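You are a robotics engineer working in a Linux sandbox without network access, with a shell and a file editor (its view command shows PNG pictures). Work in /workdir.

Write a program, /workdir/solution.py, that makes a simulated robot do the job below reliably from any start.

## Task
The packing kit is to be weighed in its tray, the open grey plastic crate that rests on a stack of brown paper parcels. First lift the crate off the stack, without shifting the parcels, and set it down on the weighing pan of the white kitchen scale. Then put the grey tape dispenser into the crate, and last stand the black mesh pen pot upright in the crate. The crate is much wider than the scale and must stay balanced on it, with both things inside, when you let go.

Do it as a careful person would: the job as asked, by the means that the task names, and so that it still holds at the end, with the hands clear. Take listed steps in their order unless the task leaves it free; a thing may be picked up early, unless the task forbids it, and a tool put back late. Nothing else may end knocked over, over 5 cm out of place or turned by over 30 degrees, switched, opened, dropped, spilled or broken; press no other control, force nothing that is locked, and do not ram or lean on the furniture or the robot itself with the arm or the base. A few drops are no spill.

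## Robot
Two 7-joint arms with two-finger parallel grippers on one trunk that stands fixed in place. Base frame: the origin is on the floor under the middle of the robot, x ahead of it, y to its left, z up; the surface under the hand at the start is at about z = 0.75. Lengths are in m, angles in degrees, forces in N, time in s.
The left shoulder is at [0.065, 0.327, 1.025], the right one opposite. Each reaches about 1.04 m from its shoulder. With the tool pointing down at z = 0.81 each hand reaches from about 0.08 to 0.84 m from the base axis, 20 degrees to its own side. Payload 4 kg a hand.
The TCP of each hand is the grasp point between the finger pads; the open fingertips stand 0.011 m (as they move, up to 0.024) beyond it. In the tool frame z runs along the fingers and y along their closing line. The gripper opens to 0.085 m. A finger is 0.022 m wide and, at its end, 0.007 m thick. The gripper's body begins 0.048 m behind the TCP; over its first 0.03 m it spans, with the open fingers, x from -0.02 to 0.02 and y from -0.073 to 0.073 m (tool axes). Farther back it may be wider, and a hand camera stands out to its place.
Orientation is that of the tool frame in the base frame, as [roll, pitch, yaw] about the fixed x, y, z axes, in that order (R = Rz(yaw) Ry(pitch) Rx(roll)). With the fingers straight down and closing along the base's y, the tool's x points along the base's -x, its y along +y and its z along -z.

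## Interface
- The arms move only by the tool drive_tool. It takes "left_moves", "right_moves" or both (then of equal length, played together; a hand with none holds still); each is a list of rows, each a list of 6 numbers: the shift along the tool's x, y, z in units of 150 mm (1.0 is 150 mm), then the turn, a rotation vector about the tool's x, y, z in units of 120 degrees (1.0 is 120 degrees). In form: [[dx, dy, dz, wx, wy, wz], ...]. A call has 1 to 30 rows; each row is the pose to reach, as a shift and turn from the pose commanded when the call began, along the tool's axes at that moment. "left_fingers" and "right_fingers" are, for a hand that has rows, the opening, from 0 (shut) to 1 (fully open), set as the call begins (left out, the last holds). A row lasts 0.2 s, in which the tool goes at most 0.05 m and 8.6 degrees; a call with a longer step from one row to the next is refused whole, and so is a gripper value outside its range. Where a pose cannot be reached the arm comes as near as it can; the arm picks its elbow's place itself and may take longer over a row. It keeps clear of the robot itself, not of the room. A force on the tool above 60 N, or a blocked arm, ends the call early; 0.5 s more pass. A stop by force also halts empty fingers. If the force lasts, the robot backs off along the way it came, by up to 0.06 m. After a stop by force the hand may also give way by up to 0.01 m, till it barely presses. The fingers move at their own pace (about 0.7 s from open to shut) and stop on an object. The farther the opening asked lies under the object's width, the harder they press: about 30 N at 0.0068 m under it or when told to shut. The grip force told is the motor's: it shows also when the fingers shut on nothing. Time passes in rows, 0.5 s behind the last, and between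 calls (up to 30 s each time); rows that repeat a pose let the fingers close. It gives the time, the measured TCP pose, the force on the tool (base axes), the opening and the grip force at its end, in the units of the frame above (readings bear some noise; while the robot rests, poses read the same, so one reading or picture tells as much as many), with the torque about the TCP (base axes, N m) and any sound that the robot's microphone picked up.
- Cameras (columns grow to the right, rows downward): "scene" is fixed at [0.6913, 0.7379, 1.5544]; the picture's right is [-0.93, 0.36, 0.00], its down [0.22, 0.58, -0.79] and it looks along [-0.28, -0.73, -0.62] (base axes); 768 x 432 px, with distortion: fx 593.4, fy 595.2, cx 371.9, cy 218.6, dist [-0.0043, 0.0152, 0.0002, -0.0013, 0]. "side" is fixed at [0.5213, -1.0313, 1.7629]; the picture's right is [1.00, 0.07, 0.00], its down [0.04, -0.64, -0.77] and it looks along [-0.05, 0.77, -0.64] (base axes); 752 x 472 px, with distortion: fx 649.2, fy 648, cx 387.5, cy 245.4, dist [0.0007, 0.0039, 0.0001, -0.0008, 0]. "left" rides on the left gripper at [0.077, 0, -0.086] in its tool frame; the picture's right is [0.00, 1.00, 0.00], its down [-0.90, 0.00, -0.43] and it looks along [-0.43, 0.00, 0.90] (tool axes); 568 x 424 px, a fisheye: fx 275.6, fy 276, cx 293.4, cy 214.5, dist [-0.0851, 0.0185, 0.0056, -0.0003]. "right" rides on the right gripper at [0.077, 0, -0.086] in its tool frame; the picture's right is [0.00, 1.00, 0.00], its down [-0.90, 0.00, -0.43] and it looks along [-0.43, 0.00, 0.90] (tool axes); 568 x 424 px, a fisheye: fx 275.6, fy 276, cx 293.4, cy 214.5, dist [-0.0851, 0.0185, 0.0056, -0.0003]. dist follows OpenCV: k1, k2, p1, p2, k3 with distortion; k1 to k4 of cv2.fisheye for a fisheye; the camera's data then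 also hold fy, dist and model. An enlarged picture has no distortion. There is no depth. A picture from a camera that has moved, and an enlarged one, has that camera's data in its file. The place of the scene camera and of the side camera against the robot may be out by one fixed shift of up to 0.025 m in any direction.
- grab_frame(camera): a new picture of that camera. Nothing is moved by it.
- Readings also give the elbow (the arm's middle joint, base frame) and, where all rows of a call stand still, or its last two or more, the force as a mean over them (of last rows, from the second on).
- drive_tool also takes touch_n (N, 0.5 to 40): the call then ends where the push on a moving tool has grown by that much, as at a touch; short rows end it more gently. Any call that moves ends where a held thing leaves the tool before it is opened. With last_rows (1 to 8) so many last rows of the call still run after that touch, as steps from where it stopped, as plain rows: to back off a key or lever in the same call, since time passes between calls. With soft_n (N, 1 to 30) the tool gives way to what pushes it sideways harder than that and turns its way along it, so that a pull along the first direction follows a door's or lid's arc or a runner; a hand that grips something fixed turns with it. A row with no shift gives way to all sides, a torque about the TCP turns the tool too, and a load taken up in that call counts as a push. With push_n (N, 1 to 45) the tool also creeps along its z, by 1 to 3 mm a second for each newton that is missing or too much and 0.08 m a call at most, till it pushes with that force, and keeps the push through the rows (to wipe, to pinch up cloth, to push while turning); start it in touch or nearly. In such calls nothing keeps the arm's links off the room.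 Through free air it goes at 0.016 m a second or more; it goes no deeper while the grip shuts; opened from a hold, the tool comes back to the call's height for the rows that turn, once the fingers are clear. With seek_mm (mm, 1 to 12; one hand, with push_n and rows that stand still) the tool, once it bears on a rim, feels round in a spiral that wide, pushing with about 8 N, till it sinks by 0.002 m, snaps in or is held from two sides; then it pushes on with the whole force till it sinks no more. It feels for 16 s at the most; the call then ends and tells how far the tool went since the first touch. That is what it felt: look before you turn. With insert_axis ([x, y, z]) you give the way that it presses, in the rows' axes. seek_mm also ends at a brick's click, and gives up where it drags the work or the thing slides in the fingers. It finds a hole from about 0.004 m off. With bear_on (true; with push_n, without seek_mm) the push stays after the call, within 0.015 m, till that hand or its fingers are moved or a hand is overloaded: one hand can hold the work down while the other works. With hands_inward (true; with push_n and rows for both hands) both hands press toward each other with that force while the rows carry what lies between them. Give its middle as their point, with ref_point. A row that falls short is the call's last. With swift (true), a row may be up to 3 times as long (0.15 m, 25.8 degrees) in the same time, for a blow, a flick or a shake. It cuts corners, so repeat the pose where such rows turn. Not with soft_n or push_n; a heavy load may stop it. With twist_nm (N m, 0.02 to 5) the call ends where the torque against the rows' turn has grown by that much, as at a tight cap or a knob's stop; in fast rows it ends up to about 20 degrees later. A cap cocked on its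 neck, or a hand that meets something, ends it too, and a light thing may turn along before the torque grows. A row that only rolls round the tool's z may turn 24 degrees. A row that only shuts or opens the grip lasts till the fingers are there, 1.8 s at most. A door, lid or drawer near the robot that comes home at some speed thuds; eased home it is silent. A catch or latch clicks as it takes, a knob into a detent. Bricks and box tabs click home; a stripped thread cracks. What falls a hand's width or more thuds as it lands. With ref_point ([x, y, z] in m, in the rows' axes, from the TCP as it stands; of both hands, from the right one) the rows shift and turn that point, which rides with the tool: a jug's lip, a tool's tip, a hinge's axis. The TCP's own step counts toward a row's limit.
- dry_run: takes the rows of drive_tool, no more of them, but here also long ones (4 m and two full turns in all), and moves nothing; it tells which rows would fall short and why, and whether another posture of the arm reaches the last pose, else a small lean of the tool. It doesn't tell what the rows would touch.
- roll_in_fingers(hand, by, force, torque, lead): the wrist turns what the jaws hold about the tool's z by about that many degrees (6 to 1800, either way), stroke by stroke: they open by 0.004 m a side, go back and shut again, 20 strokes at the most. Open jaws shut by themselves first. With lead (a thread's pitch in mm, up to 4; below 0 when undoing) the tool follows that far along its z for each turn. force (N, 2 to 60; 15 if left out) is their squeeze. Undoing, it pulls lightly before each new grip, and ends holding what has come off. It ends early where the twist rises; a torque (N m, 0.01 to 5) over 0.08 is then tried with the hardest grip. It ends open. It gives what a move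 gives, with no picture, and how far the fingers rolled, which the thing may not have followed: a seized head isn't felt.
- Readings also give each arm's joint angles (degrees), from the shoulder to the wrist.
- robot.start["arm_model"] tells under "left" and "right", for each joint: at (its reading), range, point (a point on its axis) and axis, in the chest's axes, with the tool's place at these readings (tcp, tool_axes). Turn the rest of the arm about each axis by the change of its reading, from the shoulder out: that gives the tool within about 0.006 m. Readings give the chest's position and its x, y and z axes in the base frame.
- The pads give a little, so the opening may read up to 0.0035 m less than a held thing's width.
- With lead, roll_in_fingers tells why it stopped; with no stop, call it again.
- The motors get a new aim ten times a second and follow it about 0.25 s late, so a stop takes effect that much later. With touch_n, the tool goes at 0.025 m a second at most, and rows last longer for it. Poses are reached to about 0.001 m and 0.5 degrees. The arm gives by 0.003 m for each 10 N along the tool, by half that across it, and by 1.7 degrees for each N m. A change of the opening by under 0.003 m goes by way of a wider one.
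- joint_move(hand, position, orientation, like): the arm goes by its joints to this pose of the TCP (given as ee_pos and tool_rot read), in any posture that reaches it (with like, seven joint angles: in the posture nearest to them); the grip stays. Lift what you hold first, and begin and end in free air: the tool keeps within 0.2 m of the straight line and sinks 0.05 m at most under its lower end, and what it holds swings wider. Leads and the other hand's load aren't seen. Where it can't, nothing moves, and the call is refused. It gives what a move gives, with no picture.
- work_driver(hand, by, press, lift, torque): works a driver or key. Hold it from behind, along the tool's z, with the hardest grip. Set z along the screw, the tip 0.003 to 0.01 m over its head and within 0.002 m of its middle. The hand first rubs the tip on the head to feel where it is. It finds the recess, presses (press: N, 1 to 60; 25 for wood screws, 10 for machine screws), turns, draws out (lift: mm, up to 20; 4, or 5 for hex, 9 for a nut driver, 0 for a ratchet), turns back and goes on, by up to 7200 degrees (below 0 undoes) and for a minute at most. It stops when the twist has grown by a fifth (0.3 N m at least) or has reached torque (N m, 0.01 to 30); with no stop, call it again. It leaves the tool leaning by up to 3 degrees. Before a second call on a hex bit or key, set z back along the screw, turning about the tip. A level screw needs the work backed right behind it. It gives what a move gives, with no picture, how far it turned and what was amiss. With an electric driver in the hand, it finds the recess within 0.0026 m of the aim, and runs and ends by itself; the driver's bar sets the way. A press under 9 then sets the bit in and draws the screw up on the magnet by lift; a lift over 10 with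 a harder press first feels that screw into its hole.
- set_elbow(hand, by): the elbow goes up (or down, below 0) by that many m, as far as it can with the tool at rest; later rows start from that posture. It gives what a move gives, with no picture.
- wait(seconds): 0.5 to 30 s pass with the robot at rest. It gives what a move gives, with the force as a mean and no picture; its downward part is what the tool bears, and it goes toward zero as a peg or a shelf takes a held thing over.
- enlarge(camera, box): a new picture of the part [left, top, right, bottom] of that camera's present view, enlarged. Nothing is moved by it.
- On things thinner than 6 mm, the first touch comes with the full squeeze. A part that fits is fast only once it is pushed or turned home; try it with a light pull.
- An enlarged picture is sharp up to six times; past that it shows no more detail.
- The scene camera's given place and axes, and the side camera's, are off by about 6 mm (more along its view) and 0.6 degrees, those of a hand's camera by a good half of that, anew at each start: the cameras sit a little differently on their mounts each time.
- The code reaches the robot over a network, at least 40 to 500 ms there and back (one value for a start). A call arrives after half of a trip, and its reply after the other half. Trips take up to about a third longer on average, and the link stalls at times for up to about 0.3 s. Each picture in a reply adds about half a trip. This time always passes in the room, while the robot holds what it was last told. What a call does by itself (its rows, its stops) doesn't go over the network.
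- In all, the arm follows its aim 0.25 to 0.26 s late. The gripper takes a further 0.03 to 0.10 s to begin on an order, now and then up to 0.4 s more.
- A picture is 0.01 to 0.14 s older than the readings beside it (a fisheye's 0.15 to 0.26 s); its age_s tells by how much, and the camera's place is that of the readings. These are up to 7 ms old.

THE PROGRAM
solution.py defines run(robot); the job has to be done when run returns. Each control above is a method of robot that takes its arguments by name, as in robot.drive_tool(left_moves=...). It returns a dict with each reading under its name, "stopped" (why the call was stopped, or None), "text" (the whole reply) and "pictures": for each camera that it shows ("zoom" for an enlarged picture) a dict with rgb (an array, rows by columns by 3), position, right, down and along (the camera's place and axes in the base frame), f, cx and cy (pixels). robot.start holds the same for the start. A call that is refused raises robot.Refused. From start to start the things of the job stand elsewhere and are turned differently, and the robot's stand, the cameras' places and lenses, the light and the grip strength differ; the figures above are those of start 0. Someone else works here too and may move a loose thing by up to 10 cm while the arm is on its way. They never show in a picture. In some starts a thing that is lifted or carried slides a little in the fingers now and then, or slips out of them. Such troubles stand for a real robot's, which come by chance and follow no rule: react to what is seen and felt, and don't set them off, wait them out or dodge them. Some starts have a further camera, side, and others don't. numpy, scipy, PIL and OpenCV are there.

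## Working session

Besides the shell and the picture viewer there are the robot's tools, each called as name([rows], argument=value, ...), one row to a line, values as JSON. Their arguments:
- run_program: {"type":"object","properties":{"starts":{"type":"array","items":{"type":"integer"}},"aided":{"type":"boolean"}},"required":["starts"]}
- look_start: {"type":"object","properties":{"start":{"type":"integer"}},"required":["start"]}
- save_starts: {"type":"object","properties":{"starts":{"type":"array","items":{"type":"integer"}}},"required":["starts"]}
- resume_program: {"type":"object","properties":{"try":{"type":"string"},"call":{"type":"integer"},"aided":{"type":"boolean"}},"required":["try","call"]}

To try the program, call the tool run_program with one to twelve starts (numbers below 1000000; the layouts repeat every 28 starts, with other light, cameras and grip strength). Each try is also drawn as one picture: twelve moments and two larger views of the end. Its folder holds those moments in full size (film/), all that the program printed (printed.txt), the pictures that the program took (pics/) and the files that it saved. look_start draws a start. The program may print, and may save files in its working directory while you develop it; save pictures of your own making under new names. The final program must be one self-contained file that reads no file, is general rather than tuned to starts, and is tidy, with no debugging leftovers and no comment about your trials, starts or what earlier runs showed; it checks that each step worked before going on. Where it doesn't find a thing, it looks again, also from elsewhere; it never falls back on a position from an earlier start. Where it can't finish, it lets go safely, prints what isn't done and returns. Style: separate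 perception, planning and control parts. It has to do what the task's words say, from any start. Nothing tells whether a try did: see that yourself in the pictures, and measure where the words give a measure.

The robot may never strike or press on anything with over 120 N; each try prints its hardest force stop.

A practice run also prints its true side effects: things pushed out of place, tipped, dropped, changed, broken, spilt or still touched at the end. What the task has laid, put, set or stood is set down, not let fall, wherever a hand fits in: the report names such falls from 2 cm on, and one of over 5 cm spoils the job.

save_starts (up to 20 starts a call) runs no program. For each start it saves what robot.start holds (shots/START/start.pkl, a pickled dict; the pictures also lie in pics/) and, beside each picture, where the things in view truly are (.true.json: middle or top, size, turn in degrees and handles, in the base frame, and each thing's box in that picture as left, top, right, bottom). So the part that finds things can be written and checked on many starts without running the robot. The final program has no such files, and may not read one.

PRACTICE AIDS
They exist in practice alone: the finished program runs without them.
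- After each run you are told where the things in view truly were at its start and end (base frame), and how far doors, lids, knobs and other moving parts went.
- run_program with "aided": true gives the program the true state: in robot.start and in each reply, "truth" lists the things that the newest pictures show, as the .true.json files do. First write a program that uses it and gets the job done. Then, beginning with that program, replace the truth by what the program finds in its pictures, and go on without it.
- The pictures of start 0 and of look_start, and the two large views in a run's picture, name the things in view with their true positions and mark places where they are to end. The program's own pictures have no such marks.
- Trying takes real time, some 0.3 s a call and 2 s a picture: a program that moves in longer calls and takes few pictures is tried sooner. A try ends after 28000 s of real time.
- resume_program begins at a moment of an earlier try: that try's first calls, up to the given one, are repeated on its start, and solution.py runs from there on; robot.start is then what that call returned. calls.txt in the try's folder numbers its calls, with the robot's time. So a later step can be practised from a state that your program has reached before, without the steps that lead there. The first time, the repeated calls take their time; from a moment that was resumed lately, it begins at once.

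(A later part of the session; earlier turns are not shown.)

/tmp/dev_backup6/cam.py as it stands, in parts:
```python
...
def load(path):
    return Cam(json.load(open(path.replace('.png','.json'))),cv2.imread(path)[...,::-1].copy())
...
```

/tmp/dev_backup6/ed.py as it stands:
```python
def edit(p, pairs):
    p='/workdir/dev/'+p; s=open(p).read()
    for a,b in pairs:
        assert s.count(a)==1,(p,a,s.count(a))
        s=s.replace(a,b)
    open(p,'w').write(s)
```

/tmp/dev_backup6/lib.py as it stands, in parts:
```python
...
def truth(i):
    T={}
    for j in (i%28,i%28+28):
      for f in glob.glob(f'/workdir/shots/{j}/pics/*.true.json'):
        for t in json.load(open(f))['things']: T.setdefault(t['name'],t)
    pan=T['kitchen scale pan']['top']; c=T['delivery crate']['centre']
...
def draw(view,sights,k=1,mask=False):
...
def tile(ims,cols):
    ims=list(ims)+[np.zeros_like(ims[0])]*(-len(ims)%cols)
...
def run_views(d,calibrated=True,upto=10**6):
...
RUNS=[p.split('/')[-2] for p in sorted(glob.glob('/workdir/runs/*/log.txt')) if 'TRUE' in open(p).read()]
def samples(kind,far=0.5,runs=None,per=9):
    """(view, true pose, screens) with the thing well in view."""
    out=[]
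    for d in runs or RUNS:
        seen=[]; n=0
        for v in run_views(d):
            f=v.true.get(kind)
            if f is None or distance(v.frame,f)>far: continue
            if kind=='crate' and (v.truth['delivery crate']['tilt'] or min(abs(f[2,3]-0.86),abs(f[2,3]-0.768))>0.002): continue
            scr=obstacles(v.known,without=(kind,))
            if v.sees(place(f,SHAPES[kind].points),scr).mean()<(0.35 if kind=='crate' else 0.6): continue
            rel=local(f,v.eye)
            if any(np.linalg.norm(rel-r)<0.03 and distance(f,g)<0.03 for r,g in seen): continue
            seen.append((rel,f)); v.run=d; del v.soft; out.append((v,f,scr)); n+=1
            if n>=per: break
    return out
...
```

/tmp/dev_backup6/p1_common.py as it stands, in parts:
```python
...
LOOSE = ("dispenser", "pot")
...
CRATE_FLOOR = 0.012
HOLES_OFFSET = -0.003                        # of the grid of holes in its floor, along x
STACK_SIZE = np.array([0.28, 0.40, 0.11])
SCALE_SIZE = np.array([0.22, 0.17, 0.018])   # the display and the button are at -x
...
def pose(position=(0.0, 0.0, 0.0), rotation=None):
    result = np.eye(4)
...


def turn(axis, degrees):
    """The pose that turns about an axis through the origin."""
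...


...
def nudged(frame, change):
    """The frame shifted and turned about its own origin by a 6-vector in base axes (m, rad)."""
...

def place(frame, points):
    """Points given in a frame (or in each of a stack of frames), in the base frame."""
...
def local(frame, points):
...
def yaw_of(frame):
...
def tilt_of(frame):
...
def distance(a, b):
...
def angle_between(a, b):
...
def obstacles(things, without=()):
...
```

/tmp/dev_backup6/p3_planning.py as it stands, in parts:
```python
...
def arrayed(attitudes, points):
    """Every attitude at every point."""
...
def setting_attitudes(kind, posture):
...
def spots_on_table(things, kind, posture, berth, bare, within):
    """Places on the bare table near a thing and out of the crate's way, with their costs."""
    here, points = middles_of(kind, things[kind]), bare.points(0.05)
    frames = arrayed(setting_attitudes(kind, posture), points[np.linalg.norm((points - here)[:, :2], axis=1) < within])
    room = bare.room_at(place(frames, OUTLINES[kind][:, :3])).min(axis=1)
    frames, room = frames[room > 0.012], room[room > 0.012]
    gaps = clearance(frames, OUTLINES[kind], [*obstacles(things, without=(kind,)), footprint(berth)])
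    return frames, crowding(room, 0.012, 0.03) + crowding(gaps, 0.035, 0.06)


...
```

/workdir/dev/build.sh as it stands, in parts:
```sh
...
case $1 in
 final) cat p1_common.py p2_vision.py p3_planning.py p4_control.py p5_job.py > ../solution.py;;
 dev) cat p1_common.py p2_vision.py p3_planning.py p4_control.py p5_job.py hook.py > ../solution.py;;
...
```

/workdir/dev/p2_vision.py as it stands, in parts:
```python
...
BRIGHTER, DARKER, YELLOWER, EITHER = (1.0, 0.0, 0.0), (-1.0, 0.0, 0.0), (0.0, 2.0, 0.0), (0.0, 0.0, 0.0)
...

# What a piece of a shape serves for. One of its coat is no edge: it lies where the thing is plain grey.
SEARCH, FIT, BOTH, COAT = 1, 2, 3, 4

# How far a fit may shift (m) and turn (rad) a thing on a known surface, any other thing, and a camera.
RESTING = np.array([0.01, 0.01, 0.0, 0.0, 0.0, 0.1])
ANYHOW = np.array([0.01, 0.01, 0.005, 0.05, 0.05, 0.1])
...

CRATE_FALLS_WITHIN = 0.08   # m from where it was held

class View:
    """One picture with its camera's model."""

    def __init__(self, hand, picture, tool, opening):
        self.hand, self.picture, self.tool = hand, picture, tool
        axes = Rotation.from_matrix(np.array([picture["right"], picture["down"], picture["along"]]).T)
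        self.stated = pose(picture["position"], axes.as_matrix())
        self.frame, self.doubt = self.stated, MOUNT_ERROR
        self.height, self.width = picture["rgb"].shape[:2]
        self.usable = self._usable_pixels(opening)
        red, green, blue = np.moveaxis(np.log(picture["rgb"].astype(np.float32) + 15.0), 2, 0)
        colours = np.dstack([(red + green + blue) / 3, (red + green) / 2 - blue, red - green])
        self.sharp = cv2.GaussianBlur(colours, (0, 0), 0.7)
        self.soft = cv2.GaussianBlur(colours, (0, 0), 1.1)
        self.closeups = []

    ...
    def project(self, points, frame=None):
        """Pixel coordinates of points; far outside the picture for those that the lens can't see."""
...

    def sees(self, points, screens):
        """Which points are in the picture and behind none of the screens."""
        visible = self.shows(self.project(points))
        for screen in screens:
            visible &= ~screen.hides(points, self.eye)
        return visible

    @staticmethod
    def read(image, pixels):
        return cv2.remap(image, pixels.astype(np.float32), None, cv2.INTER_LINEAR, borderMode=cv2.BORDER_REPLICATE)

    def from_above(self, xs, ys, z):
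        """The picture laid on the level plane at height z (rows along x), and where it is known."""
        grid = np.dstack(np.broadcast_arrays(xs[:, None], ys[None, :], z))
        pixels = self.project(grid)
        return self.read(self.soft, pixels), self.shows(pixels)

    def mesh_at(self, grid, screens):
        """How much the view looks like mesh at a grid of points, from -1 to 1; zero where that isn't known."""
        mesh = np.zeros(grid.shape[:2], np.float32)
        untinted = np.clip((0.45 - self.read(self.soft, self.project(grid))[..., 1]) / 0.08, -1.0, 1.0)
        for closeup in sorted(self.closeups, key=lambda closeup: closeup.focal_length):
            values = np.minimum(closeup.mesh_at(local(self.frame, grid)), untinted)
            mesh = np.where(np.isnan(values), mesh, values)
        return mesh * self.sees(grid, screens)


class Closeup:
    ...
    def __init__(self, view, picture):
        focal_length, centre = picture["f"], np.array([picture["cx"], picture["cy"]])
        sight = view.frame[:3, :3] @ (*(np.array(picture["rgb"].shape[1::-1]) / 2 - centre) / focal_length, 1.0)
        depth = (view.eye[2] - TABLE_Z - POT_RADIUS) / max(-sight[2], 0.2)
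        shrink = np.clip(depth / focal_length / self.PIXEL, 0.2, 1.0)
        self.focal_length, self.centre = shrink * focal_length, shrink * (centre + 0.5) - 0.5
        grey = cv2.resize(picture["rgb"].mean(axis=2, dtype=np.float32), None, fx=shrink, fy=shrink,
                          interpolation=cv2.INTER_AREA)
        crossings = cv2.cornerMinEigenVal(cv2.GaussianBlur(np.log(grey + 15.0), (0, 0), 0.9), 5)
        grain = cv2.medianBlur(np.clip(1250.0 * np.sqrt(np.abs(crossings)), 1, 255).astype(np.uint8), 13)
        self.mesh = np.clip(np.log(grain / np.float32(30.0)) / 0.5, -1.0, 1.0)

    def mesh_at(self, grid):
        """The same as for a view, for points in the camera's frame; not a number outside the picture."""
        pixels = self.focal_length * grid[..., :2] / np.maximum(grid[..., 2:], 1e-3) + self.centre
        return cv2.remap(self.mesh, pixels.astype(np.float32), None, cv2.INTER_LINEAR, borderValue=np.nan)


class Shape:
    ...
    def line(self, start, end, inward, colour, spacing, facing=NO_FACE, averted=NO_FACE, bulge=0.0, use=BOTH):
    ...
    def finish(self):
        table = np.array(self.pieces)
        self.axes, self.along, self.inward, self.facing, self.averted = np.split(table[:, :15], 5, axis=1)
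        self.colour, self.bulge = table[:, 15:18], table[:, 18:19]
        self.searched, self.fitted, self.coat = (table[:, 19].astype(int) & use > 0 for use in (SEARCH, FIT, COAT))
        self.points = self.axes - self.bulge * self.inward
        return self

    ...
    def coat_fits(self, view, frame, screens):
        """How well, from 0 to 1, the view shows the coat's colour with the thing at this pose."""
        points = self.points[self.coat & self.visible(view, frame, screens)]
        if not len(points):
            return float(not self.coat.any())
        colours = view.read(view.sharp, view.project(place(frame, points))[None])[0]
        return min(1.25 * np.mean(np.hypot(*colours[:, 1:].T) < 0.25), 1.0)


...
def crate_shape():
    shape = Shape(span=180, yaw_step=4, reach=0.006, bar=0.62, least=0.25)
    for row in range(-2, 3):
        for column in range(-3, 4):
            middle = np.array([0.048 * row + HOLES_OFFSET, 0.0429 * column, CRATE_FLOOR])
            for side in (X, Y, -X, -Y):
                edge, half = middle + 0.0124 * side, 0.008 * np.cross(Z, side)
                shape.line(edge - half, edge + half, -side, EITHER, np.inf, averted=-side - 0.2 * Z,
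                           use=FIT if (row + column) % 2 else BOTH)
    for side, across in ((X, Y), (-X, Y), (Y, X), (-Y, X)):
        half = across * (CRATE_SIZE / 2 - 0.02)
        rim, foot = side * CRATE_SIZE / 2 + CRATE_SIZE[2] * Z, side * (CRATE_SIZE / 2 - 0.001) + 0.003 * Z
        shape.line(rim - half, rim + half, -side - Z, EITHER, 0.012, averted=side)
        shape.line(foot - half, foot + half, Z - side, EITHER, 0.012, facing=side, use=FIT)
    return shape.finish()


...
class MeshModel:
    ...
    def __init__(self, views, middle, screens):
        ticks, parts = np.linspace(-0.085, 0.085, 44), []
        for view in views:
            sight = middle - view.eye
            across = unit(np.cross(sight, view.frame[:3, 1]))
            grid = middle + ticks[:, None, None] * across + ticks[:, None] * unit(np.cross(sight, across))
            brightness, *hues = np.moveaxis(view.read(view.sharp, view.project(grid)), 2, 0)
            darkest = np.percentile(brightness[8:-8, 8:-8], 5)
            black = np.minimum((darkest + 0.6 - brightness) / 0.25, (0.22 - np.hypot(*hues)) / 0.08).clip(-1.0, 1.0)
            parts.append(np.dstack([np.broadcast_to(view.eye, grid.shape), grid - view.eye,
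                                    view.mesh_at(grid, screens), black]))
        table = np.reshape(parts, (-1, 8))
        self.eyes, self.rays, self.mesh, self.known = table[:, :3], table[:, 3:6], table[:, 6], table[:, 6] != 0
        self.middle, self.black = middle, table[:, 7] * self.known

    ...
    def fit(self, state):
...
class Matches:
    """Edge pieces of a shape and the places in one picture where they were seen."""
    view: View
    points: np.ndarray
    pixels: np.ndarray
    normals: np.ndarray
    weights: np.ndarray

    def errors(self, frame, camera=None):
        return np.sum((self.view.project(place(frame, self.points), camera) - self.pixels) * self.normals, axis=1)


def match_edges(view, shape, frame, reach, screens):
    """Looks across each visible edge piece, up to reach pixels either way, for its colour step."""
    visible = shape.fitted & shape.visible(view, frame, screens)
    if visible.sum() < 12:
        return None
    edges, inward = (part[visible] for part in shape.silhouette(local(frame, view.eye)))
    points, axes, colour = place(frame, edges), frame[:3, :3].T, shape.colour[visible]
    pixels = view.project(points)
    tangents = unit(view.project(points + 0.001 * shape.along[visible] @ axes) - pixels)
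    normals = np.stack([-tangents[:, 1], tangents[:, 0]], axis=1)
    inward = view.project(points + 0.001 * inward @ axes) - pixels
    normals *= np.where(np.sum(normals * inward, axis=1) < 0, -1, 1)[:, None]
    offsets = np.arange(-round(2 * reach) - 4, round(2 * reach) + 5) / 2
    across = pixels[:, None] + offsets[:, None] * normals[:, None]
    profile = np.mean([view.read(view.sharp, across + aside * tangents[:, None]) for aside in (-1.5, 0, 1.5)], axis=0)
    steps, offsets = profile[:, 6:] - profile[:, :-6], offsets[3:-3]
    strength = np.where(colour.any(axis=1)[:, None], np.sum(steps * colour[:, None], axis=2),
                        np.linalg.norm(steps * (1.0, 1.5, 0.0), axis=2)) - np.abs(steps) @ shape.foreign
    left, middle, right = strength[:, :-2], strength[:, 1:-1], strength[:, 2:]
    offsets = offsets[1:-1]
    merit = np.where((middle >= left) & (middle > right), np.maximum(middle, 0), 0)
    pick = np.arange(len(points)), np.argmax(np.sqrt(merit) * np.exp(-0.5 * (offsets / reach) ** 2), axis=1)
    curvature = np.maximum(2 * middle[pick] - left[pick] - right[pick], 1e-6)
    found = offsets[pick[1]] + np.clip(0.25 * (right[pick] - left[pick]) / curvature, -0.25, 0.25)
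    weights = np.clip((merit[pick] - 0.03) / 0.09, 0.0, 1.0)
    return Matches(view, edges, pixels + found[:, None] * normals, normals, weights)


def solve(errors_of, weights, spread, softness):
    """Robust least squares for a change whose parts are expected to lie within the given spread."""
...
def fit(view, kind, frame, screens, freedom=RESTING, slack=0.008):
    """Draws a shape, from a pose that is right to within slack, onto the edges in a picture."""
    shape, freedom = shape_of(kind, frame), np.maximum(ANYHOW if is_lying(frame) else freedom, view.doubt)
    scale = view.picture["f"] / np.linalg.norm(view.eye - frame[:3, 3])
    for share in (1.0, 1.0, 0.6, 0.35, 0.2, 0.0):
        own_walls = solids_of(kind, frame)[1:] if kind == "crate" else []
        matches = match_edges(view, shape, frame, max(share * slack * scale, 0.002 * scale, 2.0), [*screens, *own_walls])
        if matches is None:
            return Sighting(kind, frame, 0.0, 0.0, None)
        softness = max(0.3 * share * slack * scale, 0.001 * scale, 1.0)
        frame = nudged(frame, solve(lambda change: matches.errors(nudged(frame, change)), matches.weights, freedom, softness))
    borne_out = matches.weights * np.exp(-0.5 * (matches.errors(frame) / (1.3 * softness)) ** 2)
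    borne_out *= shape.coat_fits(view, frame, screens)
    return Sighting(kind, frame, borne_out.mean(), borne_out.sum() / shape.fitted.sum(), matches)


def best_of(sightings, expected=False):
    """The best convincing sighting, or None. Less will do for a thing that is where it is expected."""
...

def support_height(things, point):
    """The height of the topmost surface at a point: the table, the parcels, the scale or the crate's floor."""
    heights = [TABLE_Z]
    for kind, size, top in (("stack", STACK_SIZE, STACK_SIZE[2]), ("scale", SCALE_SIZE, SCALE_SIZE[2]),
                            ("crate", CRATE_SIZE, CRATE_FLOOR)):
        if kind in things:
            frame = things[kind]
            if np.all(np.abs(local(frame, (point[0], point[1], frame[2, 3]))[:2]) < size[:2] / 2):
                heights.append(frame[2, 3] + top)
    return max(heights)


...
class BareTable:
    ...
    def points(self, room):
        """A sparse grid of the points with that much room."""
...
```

```bash
cd /workdir/dev; grep -n "\.sharp\|\.soft\|\.mesh\b" p[2-5]*.py lib.py t_*.py | cut -c1-170; cat > /tmp/e.py <<'E'
exec(open('ed.py').read())
edit('p2_vision.py',[
('''    """One picture with its camera's model."""

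''','''    """One picture with its camera's model."""

    SHARP, SOFT = 0.7, 1.1      # pixels of blur

'''),
('''        red, green, blue = np.moveaxis(np.log(picture["rgb"].astype(np.float32) + 15.0), 2, 0)
        colours = np.dstack([(red + green + blue) / 3, (red + green) / 2 - blue, red - green])
        self.sharp = cv2.GaussianBlur(colours, (0, 0), 0.7)
        self.soft = cv2.GaussianBlur(colours, (0, 0), 1.1)
''',''),
('''    @staticmethod
    def read(image, pixels):
        return cv2.remap(image, pixels.astype(np.float32), None, cv2.INTER_LINEAR, borderMode=cv2.BORDER_REPLICATE)
''','''    @lru_cache(4)
    def _colours(self, blur):
        red, green, blue = cv2.split(np.log(self.picture["rgb"].astype(np.float32) + 15.0))
        colours = np.dstack([(red + green + blue) / 3, (red + green) / 2 - blue, red - green])
        return cv2.GaussianBlur(colours, (0, 0), blur)

    def read(self, pixels, blur=SHARP):
        return cv2.remap(self._colours(blur), pixels.astype(np.float32), None, cv2.INTER_LINEAR,
                         borderMode=cv2.BORDER_REPLICATE)
'''),
("self.read(self.soft, pixels), self.shows","self.read(pixels, self.SOFT), self.shows"),
("self.read(self.soft, self.project(grid))[..., 1]","self.read(self.project(grid), self.SOFT)[..., 1]"),
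("view.read(view.sharp, view.project(place(frame, points))[None])","view.read(view.project(place(frame, points))[None])"),
("view.read(view.sharp, view.project(grid))","view.read(view.project(grid))"),
("view.read(view.sharp, across + aside","view.read(across + aside"),
('''        grain = cv2.medianBlur(np.clip(1250.0 * np.sqrt(np.abs(crossings)), 1, 255).astype(np.uint8), 13)
        self.mesh = np.clip(np.log(grain / np.float32(30.0)) / 0.5, -1.0, 1.0)
''','''        self.grain = cv2.medianBlur(np.clip(1250.0 * np.sqrt(np.abs(crossings)), 1, 255).astype(np.uint8), 13)
'''),
('''        return cv2.remap(self.mesh, pixels.astype(np.float32), None, cv2.INTER_LINEAR, borderValue=np.nan)
''','''        mesh = np.clip(np.log(self.grain / np.float32(30.0)) / 0.5, -1.0, 1.0)
        return cv2.remap(mesh, pixels.astype(np.float32), None, cv2.INTER_LINEAR, borderValue=np.nan)
'''),
])
edit('lib.py',[("del v.soft; ","")])
E
python3 /tmp/e.py; (python3 replay.py 033_start114 -v > /tmp/r1.txt 2>&1 &  python3 replay.py 033_start119 -v > /tmp/r2.txt 2>&1; wait); cat /tmp/r1.txt /tmp/r2.txt
```

```text
p2_vision.py:32:        self.sharp = cv2.GaussianBlur(colours, (0, 0), 0.7)
p2_vision.py:33:        self.soft = cv2.GaussianBlur(colours, (0, 0), 1.1)
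p2_vision.py:89:        return self.read(self.soft, pixels), self.shows(pixels)
p2_vision.py:94:        untinted = np.clip((0.45 - self.read(self.soft, self.project(grid))[..., 1]) / 0.08, -1.0, 1.0)
p2_vision.py:117:        self.mesh = np.clip(np.log(grain / np.float32(30.0)) / 0.5, -1.0, 1.0)
p2_vision.py:122:        return cv2.remap(self.mesh, pixels.astype(np.float32), None, cv2.INTER_LINEAR, borderValue=np.nan)
p2_vision.py:190:        colours = view.read(view.sharp, view.project(place(frame, points))[None])[0]
p2_vision.py:331:            brightness, *hues = np.moveaxis(view.read(view.sharp, view.project(grid)), 2, 0)
p2_vision.py:337:        self.eyes, self.rays, self.mesh, self.known = table[:, :3], table[:, 3:6], table[:, 6], table[:, 6] != 0
p2_vision.py:367:        faint = np.where(foot[1] > 0.0, np.maximum(self.mesh, 0.5 * self.black), self.mesh)
p2_vision.py:369:                    in ((0.4, meshed, faint), (0.35, plain, -self.mesh), (0.25, solid, self.black)))
p2_vision.py:485:    profile = np.mean([view.read(view.sharp, across + aside * tangents[:, None]) for aside in (-1.5, 0, 1.5)], axis=0)
lib.py:89:            seen.append((rel,f)); v.run=d; del v.soft; out.append((v,f,scr)); n+=1
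t_fan.py:14:        if v.sees(place(f,SHAPES['fan'].points),scr).mean()>0.7 and distance(v.frame,f)<0.7 and not any(distance(v.frame,g)<0.05 for g in seen) and len(seen)<
  call 1 dry_run 168 MB 4 s
  call 7 dry_run 272 MB 27 s
The pot is set aside first.
Setback: the held thing slipped out of the fingers.
Setback: the held thing slipped out of the fingers.
undone []
033_start114 calls 150 peak 280 MB cpu 79
  call 1 dry_run 168 MB 4 s
The pot is set aside first.
  call 7 dry_run 279 MB 28 s
Setback: the pot has moved.
The pot is set aside first.
undone []
033_start119 calls 124 peak 279 MB cpu 65
```

```bash
cd /workdir/dev; cat > /tmp/e.py <<'E'
exec(open('ed.py').read())
edit('p1_common.py',[
('''HOLES_OFFSET = -0.003                        # of the grid of holes in its floor, along x
''','''HOLES_PITCH = np.array([0.048, 0.0429, 0.0])    # of the grid of holes in its floor
HOLES_OFFSET = -0.003                        # of that grid's middle, along x
''')])
edit('p2_vision.py',[
("middle = np.array([0.048 * row + HOLES_OFFSET, 0.0429 * column, CRATE_FLOOR])","middle = HOLES_PITCH * (row, column, 0) + (HOLES_OFFSET, 0.0, CRATE_FLOOR)"),
('''def support_height(things, point):''','''def by_right_holes(sighting, things):
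    """The crate also fits fairly well when off by a hole. So it is moved on, hole by hole, while the fit gains."""
    if sighting is None or sighting.kind != "crate":
        return sighting
    view, screens = sighting.matches.view, obstacles(things, without=("crate",))
    steps = [fit(view, "crate", sighting.frame @ pose(way * HOLES_PITCH), screens, sighting.freedom)
             for way in (X, Y, -X, -Y)]
    step = max(steps, key=lambda step: step.merit * (step.score > sighting.score))
    return by_right_holes(step, things) if step.score > sighting.score and step.merit > sighting.merit else sighting


def support_height(things, point):'''),
])
edit('p3_planning.py',[
('''    frames = arrayed(setting_attitudes(kind, posture), points[np.linalg.norm((points - here)[:, :2], axis=1) < within])
''','''    points = points[np.linalg.norm((points - here)[:, :2], axis=1) < within]
    frames = arrayed(setting_attitudes(kind, posture), points[::len(points) // 600 + 1])
''')])
E
python3 /tmp/e.py; cat > t_alias.py <<'E'
from lib import *
import itertools
rows=[]
runs=[r for r in RUNS if r>='023'][int(sys.argv[1])::2]
for d in runs:
    try: V=run_views(d)
    except Exception as e: continue
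    T=truth(int(d.split('start')[1].split('_')[0])); seen=[]
    for v in V:
        f=v.true.get('crate')
        if f is None or v.truth['delivery crate']['tilt']>5 or distance(v.frame,f)>0.55: continue
        rel=local(f,v.eye)
        if any(np.linalg.norm(rel-r)<0.04 and distance(f,g)<0.03 for r,g in seen): continue
        seen.append((rel,f))
        scr=obstacles({**{k:T[k] for k in('stack','scale','fan')},**{k:x for k,x in v.known.items() if k in LOOSE}})
        s0=max((fit(v,'crate',fit(v,'crate',f@turn(Z,y),scr,ANYHOW).frame,scr,ANYHOW) for y in (0,180)),key=lambda s:s.merit)
        if not best_of([s0],True) or distance(s0.frame,f)>0.015: continue
        nb=[fit(v,'crate',s0.frame@pose(w*HOLES_PITCH),scr,ANYHOW) for w in (X,Y,-X,-Y)]
        b=max(nb,key=lambda s:s.merit)
        rows.append((d,v.call,v.hand,s0.score,s0.seen,s0.merit,[(s.score,s.merit) for s in nb]))
        if b.merit>0.9*s0.merit or max(s.score for s in nb)>s0.score: print(d,v.call,v.hand,f'{s0.score:.2f}/{s0.seen:.2f}/{s0.merit:.2f}',' '.join(f'{s.score:.2f}/{s.merit:.2f}' for s in nb),'WRONG' if any(s.score>s0.score and s.merit>s0.merit for s in nb) else '')
print(len(rows))
E
(python3 t_alias.py 0 > /tmp/r1.txt 2>&1 &  python3 t_alias.py 1 > /tmp/r2.txt 2>&1; wait); cat /tmp/r1.txt /tmp/r2.txt | tail -70
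```

```text
032_start13 11 right 0.71/0.24/0.35 0.61/0.26 0.86/0.40 0.63/0.28 0.72/0.35 WRONG
032_start13 14 left 0.95/0.26/0.48 0.84/0.39 0.88/0.35 0.91/0.44 0.71/0.31 
032_start13 92 right 0.81/0.17/0.34 0.47/0.15 0.76/0.31 0.60/0.22 0.79/0.31 
032_start13 183 right 0.91/0.14/0.34 0.55/0.19 0.70/0.22 0.94/0.20 0.74/0.23 
032_start13 196 right 0.80/0.18/0.34 0.42/0.16 0.73/0.31 0.63/0.20 0.61/0.22 
033_start112 41 right 0.78/0.19/0.35 0.67/0.27 0.74/0.32 0.81/0.33 0.89/0.36 WRONG
033_start114 14 left 0.93/0.11/0.30 0.57/0.20 0.94/0.28 0.71/0.15 0.57/0.20 
033_start114 34 left 0.89/0.28/0.47 0.85/0.43 0.69/0.31 0.79/0.39 0.81/0.36 
033_start114 84 right 0.86/0.13/0.31 0.74/0.20 0.87/0.25 0.63/0.22 0.61/0.26 
033_start116 51 right 0.84/0.24/0.41 0.75/0.33 0.63/0.28 0.66/0.28 0.85/0.36 
033_start118 0 left 0.77/0.35/0.45 0.73/0.42 0.67/0.37 0.86/0.50 0.61/0.32 WRONG
298
023_start24 59 left 0.89/0.29/0.48 0.87/0.45 0.66/0.31 0.76/0.37 0.79/0.36 
023_start24 63 left 0.95/0.23/0.46 0.90/0.42 0.68/0.27 0.81/0.38 0.86/0.34 
023_start9 11 left 0.96/0.13/0.35 0.55/0.19 0.99/0.31 0.84/0.24 0.77/0.30 
024_start16 56 left 0.95/0.32/0.54 0.80/0.42 0.83/0.39 0.91/0.49 0.71/0.34 
024_start16 60 left 0.95/0.24/0.46 0.93/0.42 0.68/0.28 0.82/0.37 0.89/0.35 
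024_start16 63 right 0.78/0.20/0.35 0.78/0.33 0.84/0.33 0.67/0.28 0.71/0.32 
024_start16 128 right 0.76/0.14/0.29 0.42/0.16 0.74/0.31 0.60/0.18 0.56/0.19 
025_start12 17 right 0.82/0.21/0.38 0.74/0.31 0.74/0.33 0.75/0.31 0.90/0.35 
025_start12 87 left 0.85/0.11/0.28 0.62/0.16 0.85/0.28 0.87/0.25 0.82/0.24 
025_start23 78 left 0.80/0.13/0.28 0.77/0.29 0.74/0.25 0.67/0.24 0.71/0.24 
025_start23 137 left 0.88/0.16/0.36 0.55/0.18 0.73/0.29 0.88/0.32 0.90/0.33 
025_start23 209 left 0.77/0.18/0.33 0.64/0.25 0.70/0.22 0.76/0.31 0.45/0.16 
025_start8 18 right 0.84/0.22/0.39 0.70/0.26 0.72/0.32 0.69/0.30 0.88/0.31 
025_start8 22 right 0.87/0.23/0.42 0.59/0.20 0.72/0.31 0.75/0.34 0.91/0.33 
025_start8 58 right 0.86/0.17/0.35 0.54/0.19 0.80/0.32 0.56/0.20 0.78/0.30 
026_start3 15 left 0.94/0.22/0.45 0.90/0.41 0.66/0.27 0.84/0.39 0.85/0.33 
026_start3 18 right 0.86/0.23/0.41 0.69/0.26 0.74/0.33 0.72/0.33 0.88/0.32 
026_start3 20 right 0.91/0.25/0.45 0.68/0.27 0.77/0.36 0.77/0.37 0.91/0.34 
026_start3 22 right 0.87/0.23/0.42 0.63/0.24 0.72/0.33 0.72/0.33 0.88/0.32 
026_start3 57 right 0.86/0.23/0.42 0.79/0.33 0.83/0.35 0.83/0.42 0.65/0.32 
027_start17 21 right 0.79/0.20/0.35 0.73/0.30 0.60/0.24 0.66/0.26 0.80/0.29 
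027_start17 47 right 0.95/0.24/0.47 0.96/0.33 0.74/0.29 0.66/0.30 0.68/0.29 
027_start17 67 left 0.81/0.28/0.43 0.70/0.34 0.76/0.33 0.77/0.40 0.56/0.25 
027_start17 185 right 0.83/0.16/0.34 0.50/0.15 0.82/0.32 0.53/0.17 0.83/0.30 
028_start13 11 right 0.72/0.24/0.35 0.62/0.27 0.86/0.40 0.66/0.30 0.65/0.31 WRONG
028_start13 14 left 0.95/0.26/0.49 0.83/0.39 0.90/0.37 0.93/0.45 0.69/0.30 
028_start13 21 right 0.84/0.23/0.40 0.75/0.32 0.63/0.26 0.75/0.33 0.87/0.35 
028_start13 77 left 0.82/0.23/0.39 0.68/0.30 0.81/0.30 0.83/0.40 0.53/0.22 WRONG
028_start13 176 right 0.81/0.18/0.34 0.53/0.18 0.77/0.30 0.53/0.18 0.80/0.33 
028_start13 201 left 0.81/0.11/0.26 0.71/0.15 0.76/0.23 0.75/0.24 0.64/0.19 
028_start7 11 left 0.98/0.19/0.43 0.54/0.21 0.85/0.32 0.99/0.26 0.80/0.31 
028_start7 39 right 0.83/0.22/0.39 0.70/0.29 0.84/0.32 0.74/0.30 0.70/0.31 
028_start7 43 right 0.81/0.22/0.38 0.73/0.31 0.65/0.27 0.73/0.31 0.82/0.31 
028_start7 90 right 0.94/0.27/0.49 0.94/0.35 0.81/0.38 0.64/0.30 0.78/0.36 
029_start5 11 right 0.72/0.23/0.34 0.63/0.27 0.65/0.31 0.58/0.25 0.83/0.36 WRONG
029_start5 14 left 0.95/0.26/0.48 0.93/0.44 0.76/0.35 0.83/0.40 0.88/0.37 
029_start5 17 right 0.87/0.23/0.41 0.70/0.27 0.75/0.34 0.72/0.33 0.88/0.32 
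029_start5 19 right 0.90/0.24/0.45 0.67/0.26 0.73/0.33 0.79/0.37 0.91/0.34 
029_start5 21 right 0.85/0.23/0.41 0.61/0.22 0.72/0.32 0.67/0.30 0.87/0.32 
030_start16 86 left 0.95/0.31/0.53 0.78/0.41 0.84/0.40 0.91/0.49 0.70/0.33 
030_start16 136 right 0.85/0.15/0.33 0.52/0.16 0.84/0.32 0.54/0.17 0.81/0.31 
031_start5 29 right 0.70/0.22/0.33 0.62/0.26 0.65/0.31 0.57/0.24 0.82/0.36 WRONG
031_start5 39 right 0.84/0.23/0.40 0.59/0.21 0.70/0.31 0.69/0.31 0.87/0.32 
031_start5 79 right 0.87/0.16/0.35 0.59/0.20 0.86/0.34 0.55/0.18 0.82/0.31 
032_start2 31 left 0.90/0.29/0.49 0.86/0.44 0.64/0.29 0.79/0.40 0.79/0.36 
032_start2 85 right 0.79/0.22/0.38 0.60/0.25 0.74/0.33 0.78/0.34 0.65/0.28 
032_start2 133 left 0.83/0.18/0.35 0.56/0.18 0.79/0.32 0.43/0.13 0.79/0.33 
032_start2 244 right 0.84/0.20/0.37 0.46/0.16 0.59/0.25 0.69/0.26 0.86/0.33 
032_start2 306 left 0.88/0.12/0.30 0.90/0.32 0.45/0.11 0.72/0.25 0.62/0.13 WRONG
033_start113 12 left 0.97/0.12/0.33 0.51/0.16 0.98/0.28 0.90/0.25 0.85/0.31 
033_start113 34 right 0.76/0.21/0.34 0.64/0.26 0.83/0.32 0.65/0.25 0.74/0.34 
033_start113 52 right 0.82/0.23/0.39 0.86/0.41 0.64/0.28 0.57/0.22 0.70/0.30 WRONG
033_start115 17 right 0.87/0.23/0.42 0.64/0.24 0.71/0.31 0.71/0.32 0.87/0.32 
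033_start115 21 right 0.82/0.22/0.39 0.71/0.28 0.68/0.30 0.68/0.30 0.87/0.32 
033_start115 60 right 0.81/0.17/0.33 0.46/0.14 0.77/0.30 0.55/0.19 0.81/0.32 
033_start117 78 right 0.83/0.19/0.36 0.59/0.21 0.79/0.34 0.49/0.17 0.79/0.32 
033_start119 44 left 0.91/0.26/0.46 0.79/0.40 0.86/0.39 0.83/0.44 0.66/0.31 
339
```

```bash
cd /workdir/dev; grep -h "Setback" ../runs/0[23]*/printed.txt | sort | uniq -c | sort -rn | head -30; cat > /tmp/v.py <<'E'
import sys; sys.path.insert(0,'/workdir/dev')
from lib import *
ims=[]
for d,c,h in (('032_start13',11,'right'),('033_start118',0,'left'),('033_start112',41,'right')):
    v=[v for v in run_views(d,upto=c) if v.call==c and v.hand==h][0]; f=v.true['crate']; T=truth(int(d.split('start')[1]))
    scr=obstacles({**{k:T[k] for k in('stack','scale','fan')},**{k:x for k,x in v.known.items() if k in LOOSE}})
    print(d,v.truth['delivery crate'])
    for fr in (RESTING,ANYHOW):
      for y in (0,180):
        s0=fit(v,'crate',fit(v,'crate',f@turn(Z,y),scr,fr).frame,scr,fr)
        nb=[fit(v,'crate',s0.frame@pose(w*HOLES_PITCH),scr,fr) for w in (X,Y,-X,-Y)]
        print('  ',y,s0.frame[:3,3].round(4),round(tilt_of(s0.frame),1),f'{s0.score:.2f}/{s0.merit:.2f}',' '.join(f'{s.score:.2f}/{s.merit:.2f}' for s in nb))
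    s0=max((fit(v,'crate',fit(v,'crate',f@turn(Z,y),scr,ANYHOW).frame,scr,ANYHOW) for y in (0,180)),key=lambda s:s.merit)
    b=max([fit(v,'crate',s0.frame@pose(w*HOLES_PITCH),scr,ANYHOW) for w in (X,Y,-X,-Y)],key=lambda s:s.merit)
    ims+=[draw(v,[s0],1),draw(v,[b],1)]
cv2.imwrite('/tmp/a.png',tile(ims,2))
E
python3 /tmp/v.py
```

```text
     20 Setback: SABOTAGE slip 0.
      8 Setback: there is no way to set the dispenser aside.
      6 Setback: there is no way to set the pot aside.
      6 Setback: there is no room for the crate on the scale.
      6 Setback: the held thing slipped out of the fingers.
      5 Setback: the dispenser is nowhere to be seen.
      5 Setback: the dispenser has moved.
      3 Setback: the pot isn't seen where it was.
      3 Setback: the pot has moved.
      3 Setback: a finger met something on its way to the pot.
      2 Setback: the dispenser isn't seen where it was.
      2 Setback: the crate has moved.
      2 Setback: SABOTAGE tip.
      1 Setback: the scale has moved.
      1 Setback: the pot isn't between the fingers.
      1 Setback: the pot is nowhere to be seen.
      1 Setback: the fingers have lost their hold on the pot.
      1 Setback: the fingers have lost their hold on the dispenser.
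      1 Setback: a move was refused: row 1 steps farther than a row can; nothing moved.
      1 Setback: a finger met something on its way to the crate.
032_start13 {'name': 'delivery crate', 'centre': [0.51, 0.25, 0.92], 'size': [0.36, 0.3, 0.12], 'yaw': -90.0, 'tilt': 0, 'foot_top_z': [0.86, 0.98], 'handles': [[0.51, 0.425, 0.965], [0.51, 0.075, 0.965]]}
   0 [0.5118 0.2525 0.86  ] 0.0 0.96/0.55 0.71/0.36 0.86/0.40 0.82/0.42 0.68/0.33
   180 [0.5057 0.2525 0.86  ] 0.0 0.89/0.49 0.81/0.40 0.64/0.29 0.69/0.34 0.79/0.35
   0 [0.5107 0.2517 0.8621] 2.5 0.71/0.35 0.61/0.26 0.86/0.40 0.63/0.28 0.72/0.35
   180 [0.5049 0.2512 0.8619] 1.8 0.68/0.32 0.63/0.28 0.71/0.35 0.61/0.28 0.82/0.38
033_start118 {'name': 'delivery crate', 'centre': [0.41, 0.3, 0.92], 'size': [0.36, 0.3, 0.12], 'yaw': -90.0, 'tilt': 0, 'foot_top_z': [0.86, 0.98], 'handles': [[0.41, 0.475, 0.965], [0.41, 0.125, 0.965]]}
   0 [0.4106 0.3012 0.86  ] 0.0 0.93/0.61 0.75/0.44 0.66/0.36 0.84/0.49 0.68/0.38
   180 [0.4048 0.3012 0.86  ] 0.0 0.85/0.54 0.83/0.48 0.58/0.30 0.77/0.46 0.58/0.31
   0 [0.4107 0.3019 0.859 ] 4.5 0.77/0.45 0.73/0.42 0.67/0.37 0.86/0.50 0.61/0.32
   180 [0.4045 0.3013 0.8599] 2.0 0.74/0.43 0.84/0.49 0.62/0.32 0.65/0.36 0.66/0.36
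033_start112 {'name': 'delivery crate', 'centre': [0.41, 0.25, 0.949], 'size': [0.36, 0.3, 0.12], 'yaw': -90.0, 'tilt': 0, 'foot_top_z': [0.888, 1.009], 'handles': [[0.41, 0.425, 0.993], [0.41, 0.075, 0.994]]}
   0 [0.4118 0.2533 0.889 ] 0.0 0.93/0.45 0.87/0.39 0.88/0.35 0.77/0.34 0.73/0.31
   180 [0.4058 0.2533 0.889 ] 0.0 0.92/0.44 0.77/0.34 0.73/0.31 0.84/0.37 0.85/0.34
   0 [0.4113 0.2517 0.8906] 1.0 0.78/0.34 0.79/0.32 0.86/0.34 0.66/0.26 0.71/0.30
   180 [0.4052 0.2517 0.8906] 1.3 0.78/0.35 0.67/0.27 0.74/0.32 0.81/0.33 0.89/0.36
```

View /tmp/a.png

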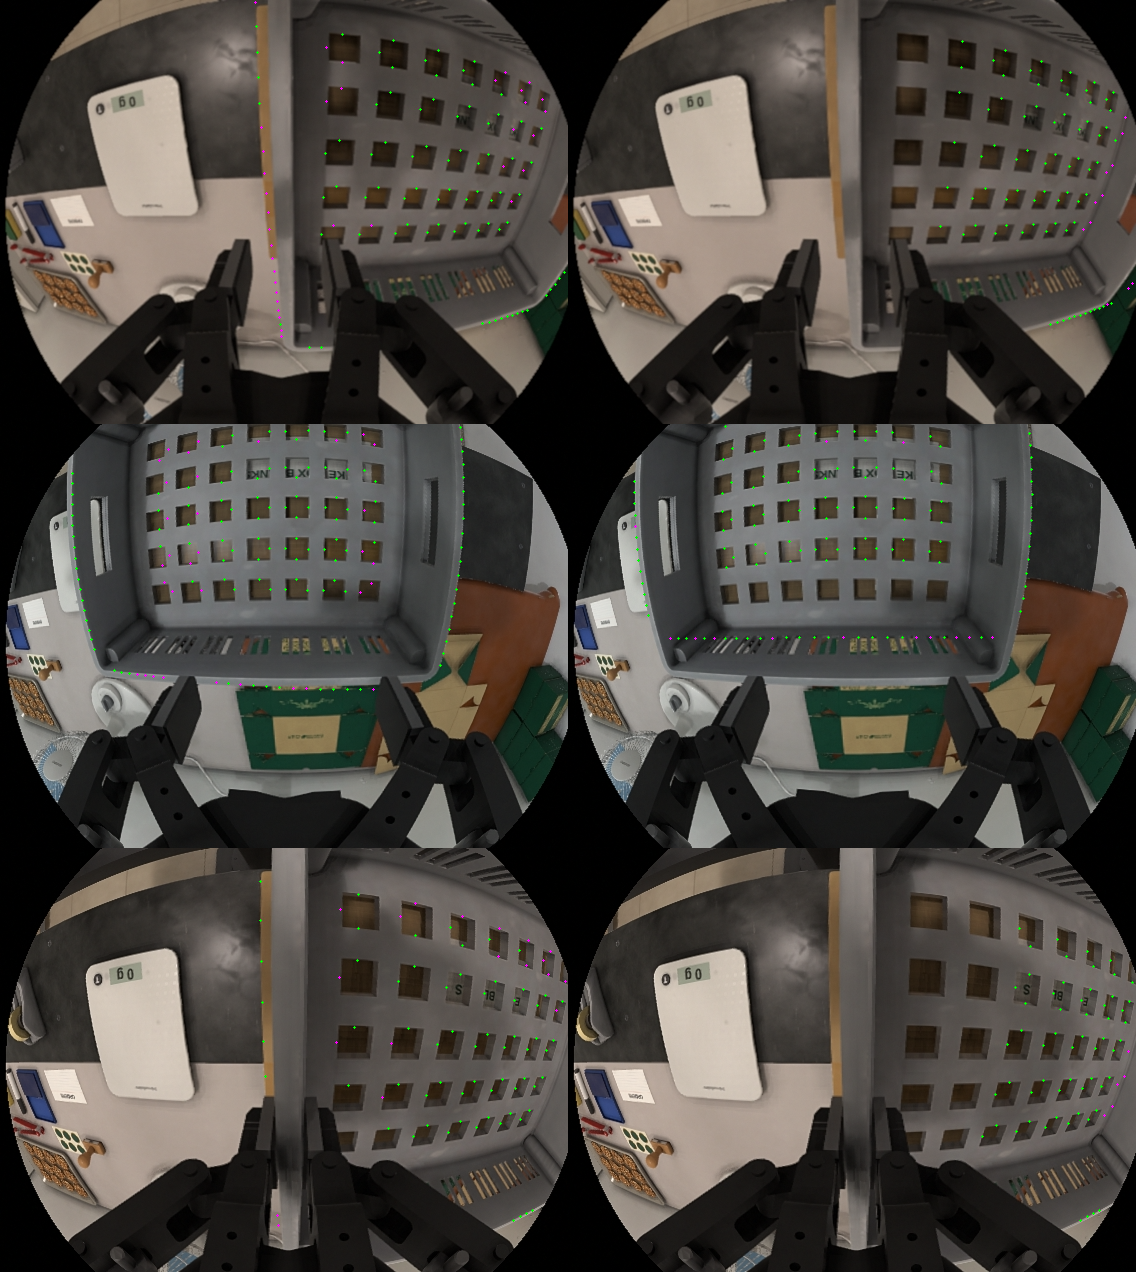

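```bash
cd /workdir/dev; cat > mk_crate.py <<'E'
from lib import *
out=[]
for d in [r for r in RUNS if r>='015']:
    try: V=run_views(d)
    except Exception as e: continue
    T=truth(int(d.split('start')[1].split('_')[0])); seen=[]
    for v in V:
        f=v.true.get('crate')
        if f is None or distance(v.frame,f)>0.55: continue
        rel=local(f,v.eye)
        if any(np.linalg.norm(rel-r)<0.05 and distance(f,g)<0.06 for r,g in seen): continue
        seen.append((rel,f))
        th={**{k:T[k] for k in('stack','scale','fan')},**{k:x for k,x in v.known.items() if k in LOOSE}}
        scr=obstacles(th); tilt=v.truth['delivery crate']['tilt']; c=np.array(v.truth['delivery crate']['centre'])
        mid=lambda fr: place(fr,0.06*Z)
        cands=[]
        for y in (0,180):
            for rx,ry in (product(range(-tilt-1,tilt+2),repeat=2) if tilt else [(0,0)]):
                if tilt and (abs(np.hypot(rx,ry)-tilt)>0.6 or (tilt>5 and (rx+ry)%3)): continue
                g=pose(c)@turn(Z,yaw_of(f)+y)@turn(X,rx)@turn(Y,ry)@pose(-0.06*Z)
                cands.append(fit(v,'crate',g,scr,ANYHOW*0.3,slack=0.003))
        s=max(cands,key=lambda s:s.merit)
        if s.score<0.7 or s.seen<0.1 or np.linalg.norm(mid(s.frame)-c)>0.007: continue
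        out.append((d,v.call,v.hand,v.frame,v.tool,dict(v.picture,rgb=cv2.imencode('.png',v.picture['rgb'])[1]),cv2.imencode('.png',v.usable)[1],s.frame,th,tilt,s.score,s.seen))
    print(d,len(out),flush=True)
pickle.dump(out,open('/tmp/crates.pkl','wb'))
E
timeout 570 python3 mk_crate.py | tail -1; ls -la /tmp/crates.pkl
```

```text
033_start119 922
-rw-r--r-- 1 agent agent 318141257 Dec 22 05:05 /tmp/crates.pkl
```

```bash
cd /workdir/dev; cat > /tmp/e.py <<'E'
exec(open('ed.py').read())
edit('p2_vision.py',[
('''# What a piece of a shape serves for. One of its coat is no edge: it lies where the thing is plain grey.
SEARCH, FIT, BOTH, COAT = 1, 2, 3, 4
''','''# What a piece of a shape serves for. One of its coat is no edge: it lies where the thing is plain grey.
# A crowded one has other edges close by, so it has little say till a fit is nearly right.
SEARCH, FIT, BOTH, COAT, CROWDED = 1, 2, 3, 4, 8
'''),
('''        self.searched, self.fitted, self.coat = (table[:, 19].astype(int) & use > 0 for use in (SEARCH, FIT, COAT))
''','''        self.searched, self.fitted, self.coat, self.crowded = (table[:, 19].astype(int) & use > 0
                                                               for use in (SEARCH, FIT, COAT, CROWDED))
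'''),
("EITHER, 0.012, averted=side)","EITHER, 0.012, averted=side, use=BOTH | CROWDED)"),
("shape.line(foot - half, foot + half, Z - side, EITHER, 0.012, facing=side, use=FIT)","shape.line(foot - half, foot + half, Z - side, EITHER, 0.012, facing=side, use=FIT | CROWDED)"),
('''    weights: np.ndarray

    def errors''','''    weights: np.ndarray
    crowded: np.ndarray

    def errors'''),
("normals, normals, weights)","normals, normals, weights, shape.crowded[visible])"),
('''        matches = match_edges(view, shape, frame, max(share * slack * scale, 0.002 * scale, 2.0), [*screens, *own_walls])
''','''        reach = max(share * slack * scale, 0.002 * scale, 2.0)
        matches = match_edges(view, shape, frame, reach, [*screens, *own_walls])
'''),
('''        softness = max(0.3 * share * slack * scale, 0.001 * scale, 1.0)
        frame = nudged(frame, solve(lambda change: matches.errors(nudged(frame, change)), matches.weights, freedom, softness))
''','''        softness = max(0.3 * share * slack * scale, 0.001 * scale, 1.0)
        weights = matches.weights * np.where(matches.crowded & (share > CR[0]), CR[1], CR[2] ** matches.crowded)
        frame = nudged(frame, solve(lambda change: matches.errors(nudged(frame, change)), weights, freedom, softness))
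'''),
("CRATE_FALLS_WITHIN = 0.08","CR = [0.3, 0.05, 1.0]\nCRATE_FALLS_WITHIN = 0.08"),
])
E
python3 /tmp/e.py; cat > t_alias.py <<'E'
from lib import *
def crates(step=1,off=0):
    for d,c,h,fr,tool,pic,us,true,th,tilt,sc,se in pickle.load(open('/tmp/crates.pkl','rb'))[off::step]:
        pic=dict(pic,rgb=cv2.imdecode(pic['rgb'],cv2.IMREAD_COLOR)); v=View(h,pic,tool,0.085); v.usable=cv2.imdecode(us,0); v.frame=fr; v.doubt=np.zeros(6); v.run=d; v.call=c
        yield v,true,th,tilt
if __name__=='__main__':
  for cr in eval(sys.argv[1]):
    CR[:]=cr; R=[]; rng=np.random.default_rng(0)
    for v,true,th,tilt in crates(4):
        scr=obstacles(th)
        start=nudged(true,rng.normal(size=6)*(0.003,0.003,0.003,0.025,0.025,0.015))
        s0=fit(v,'crate',fit(v,'crate',start,scr,ANYHOW).frame,scr,ANYHOW)
        nb=[fit(v,'crate',true@pose(w*HOLES_PITCH),scr,ANYHOW) for w in (X,Y,-X,-Y)]
        R.append((distance(s0.frame,true)*1000,angle_between(s0.frame,true),s0.score,s0.merit/max(s.merit for s in nb)))
    R=np.array(R); print(cr,len(R),'mm',np.percentile(R[:,0],(50,90,98)).round(1),'deg',np.percentile(R[:,1],(50,90,98)).round(1),'score',np.percentile(R[:,2],(2,10,50)).round(2),'ratio',np.percentile(R[:,3],(2,5,10,50)).round(2),'wrong',(R[:,3]<1).sum(),flush=True)
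E
(python3 t_alias.py "[(0.3,1,1),(0.3,0.05,1),(0.3,0.01,0.3)]" > /tmp/r1.txt 2>&1 &  python3 t_alias.py "[(0.1,0.05,1),(0.3,0.2,1),(0.3,0.05,0.05)]" > /tmp/r2.txt 2>&1; wait); cat /tmp/r1.txt /tmp/r2.txt | tail -70
```

```text
(0.3, 1, 1) 231 mm [0.  4.5 8.8] deg [0.  1.9 5.6] score [0.65 0.77 0.89] ratio [0.73 0.95 1.05 1.21] wrong 16
(0.3, 0.05, 1) 231 mm [0.  0.3 7.2] deg [0.  0.3 2.4] score [0.71 0.79 0.9 ] ratio [0.9  1.05 1.08 1.27] wrong 11
(0.3, 0.01, 0.3) 231 mm [0.1 0.7 8. ] deg [0.1 0.4 2.1] score [0.69 0.79 0.9 ] ratio [0.91 1.05 1.09 1.28] wrong 9
(0.1, 0.05, 1) 231 mm [0.  0.7 7.2] deg [0.  0.4 2. ] score [0.71 0.79 0.9 ] ratio [0.91 1.05 1.08 1.27] wrong 9
(0.3, 0.2, 1) 231 mm [0.  0.7 6.6] deg [0.  0.5 2.2] score [0.72 0.79 0.9 ] ratio [0.95 1.02 1.08 1.24] wrong 10
(0.3, 0.05, 0.05) 231 mm [0.3 1.4 6.9] deg [0.3 0.8 1.8] score [0.67 0.76 0.89] ratio [0.96 1.03 1.07 1.28] wrong 10
```

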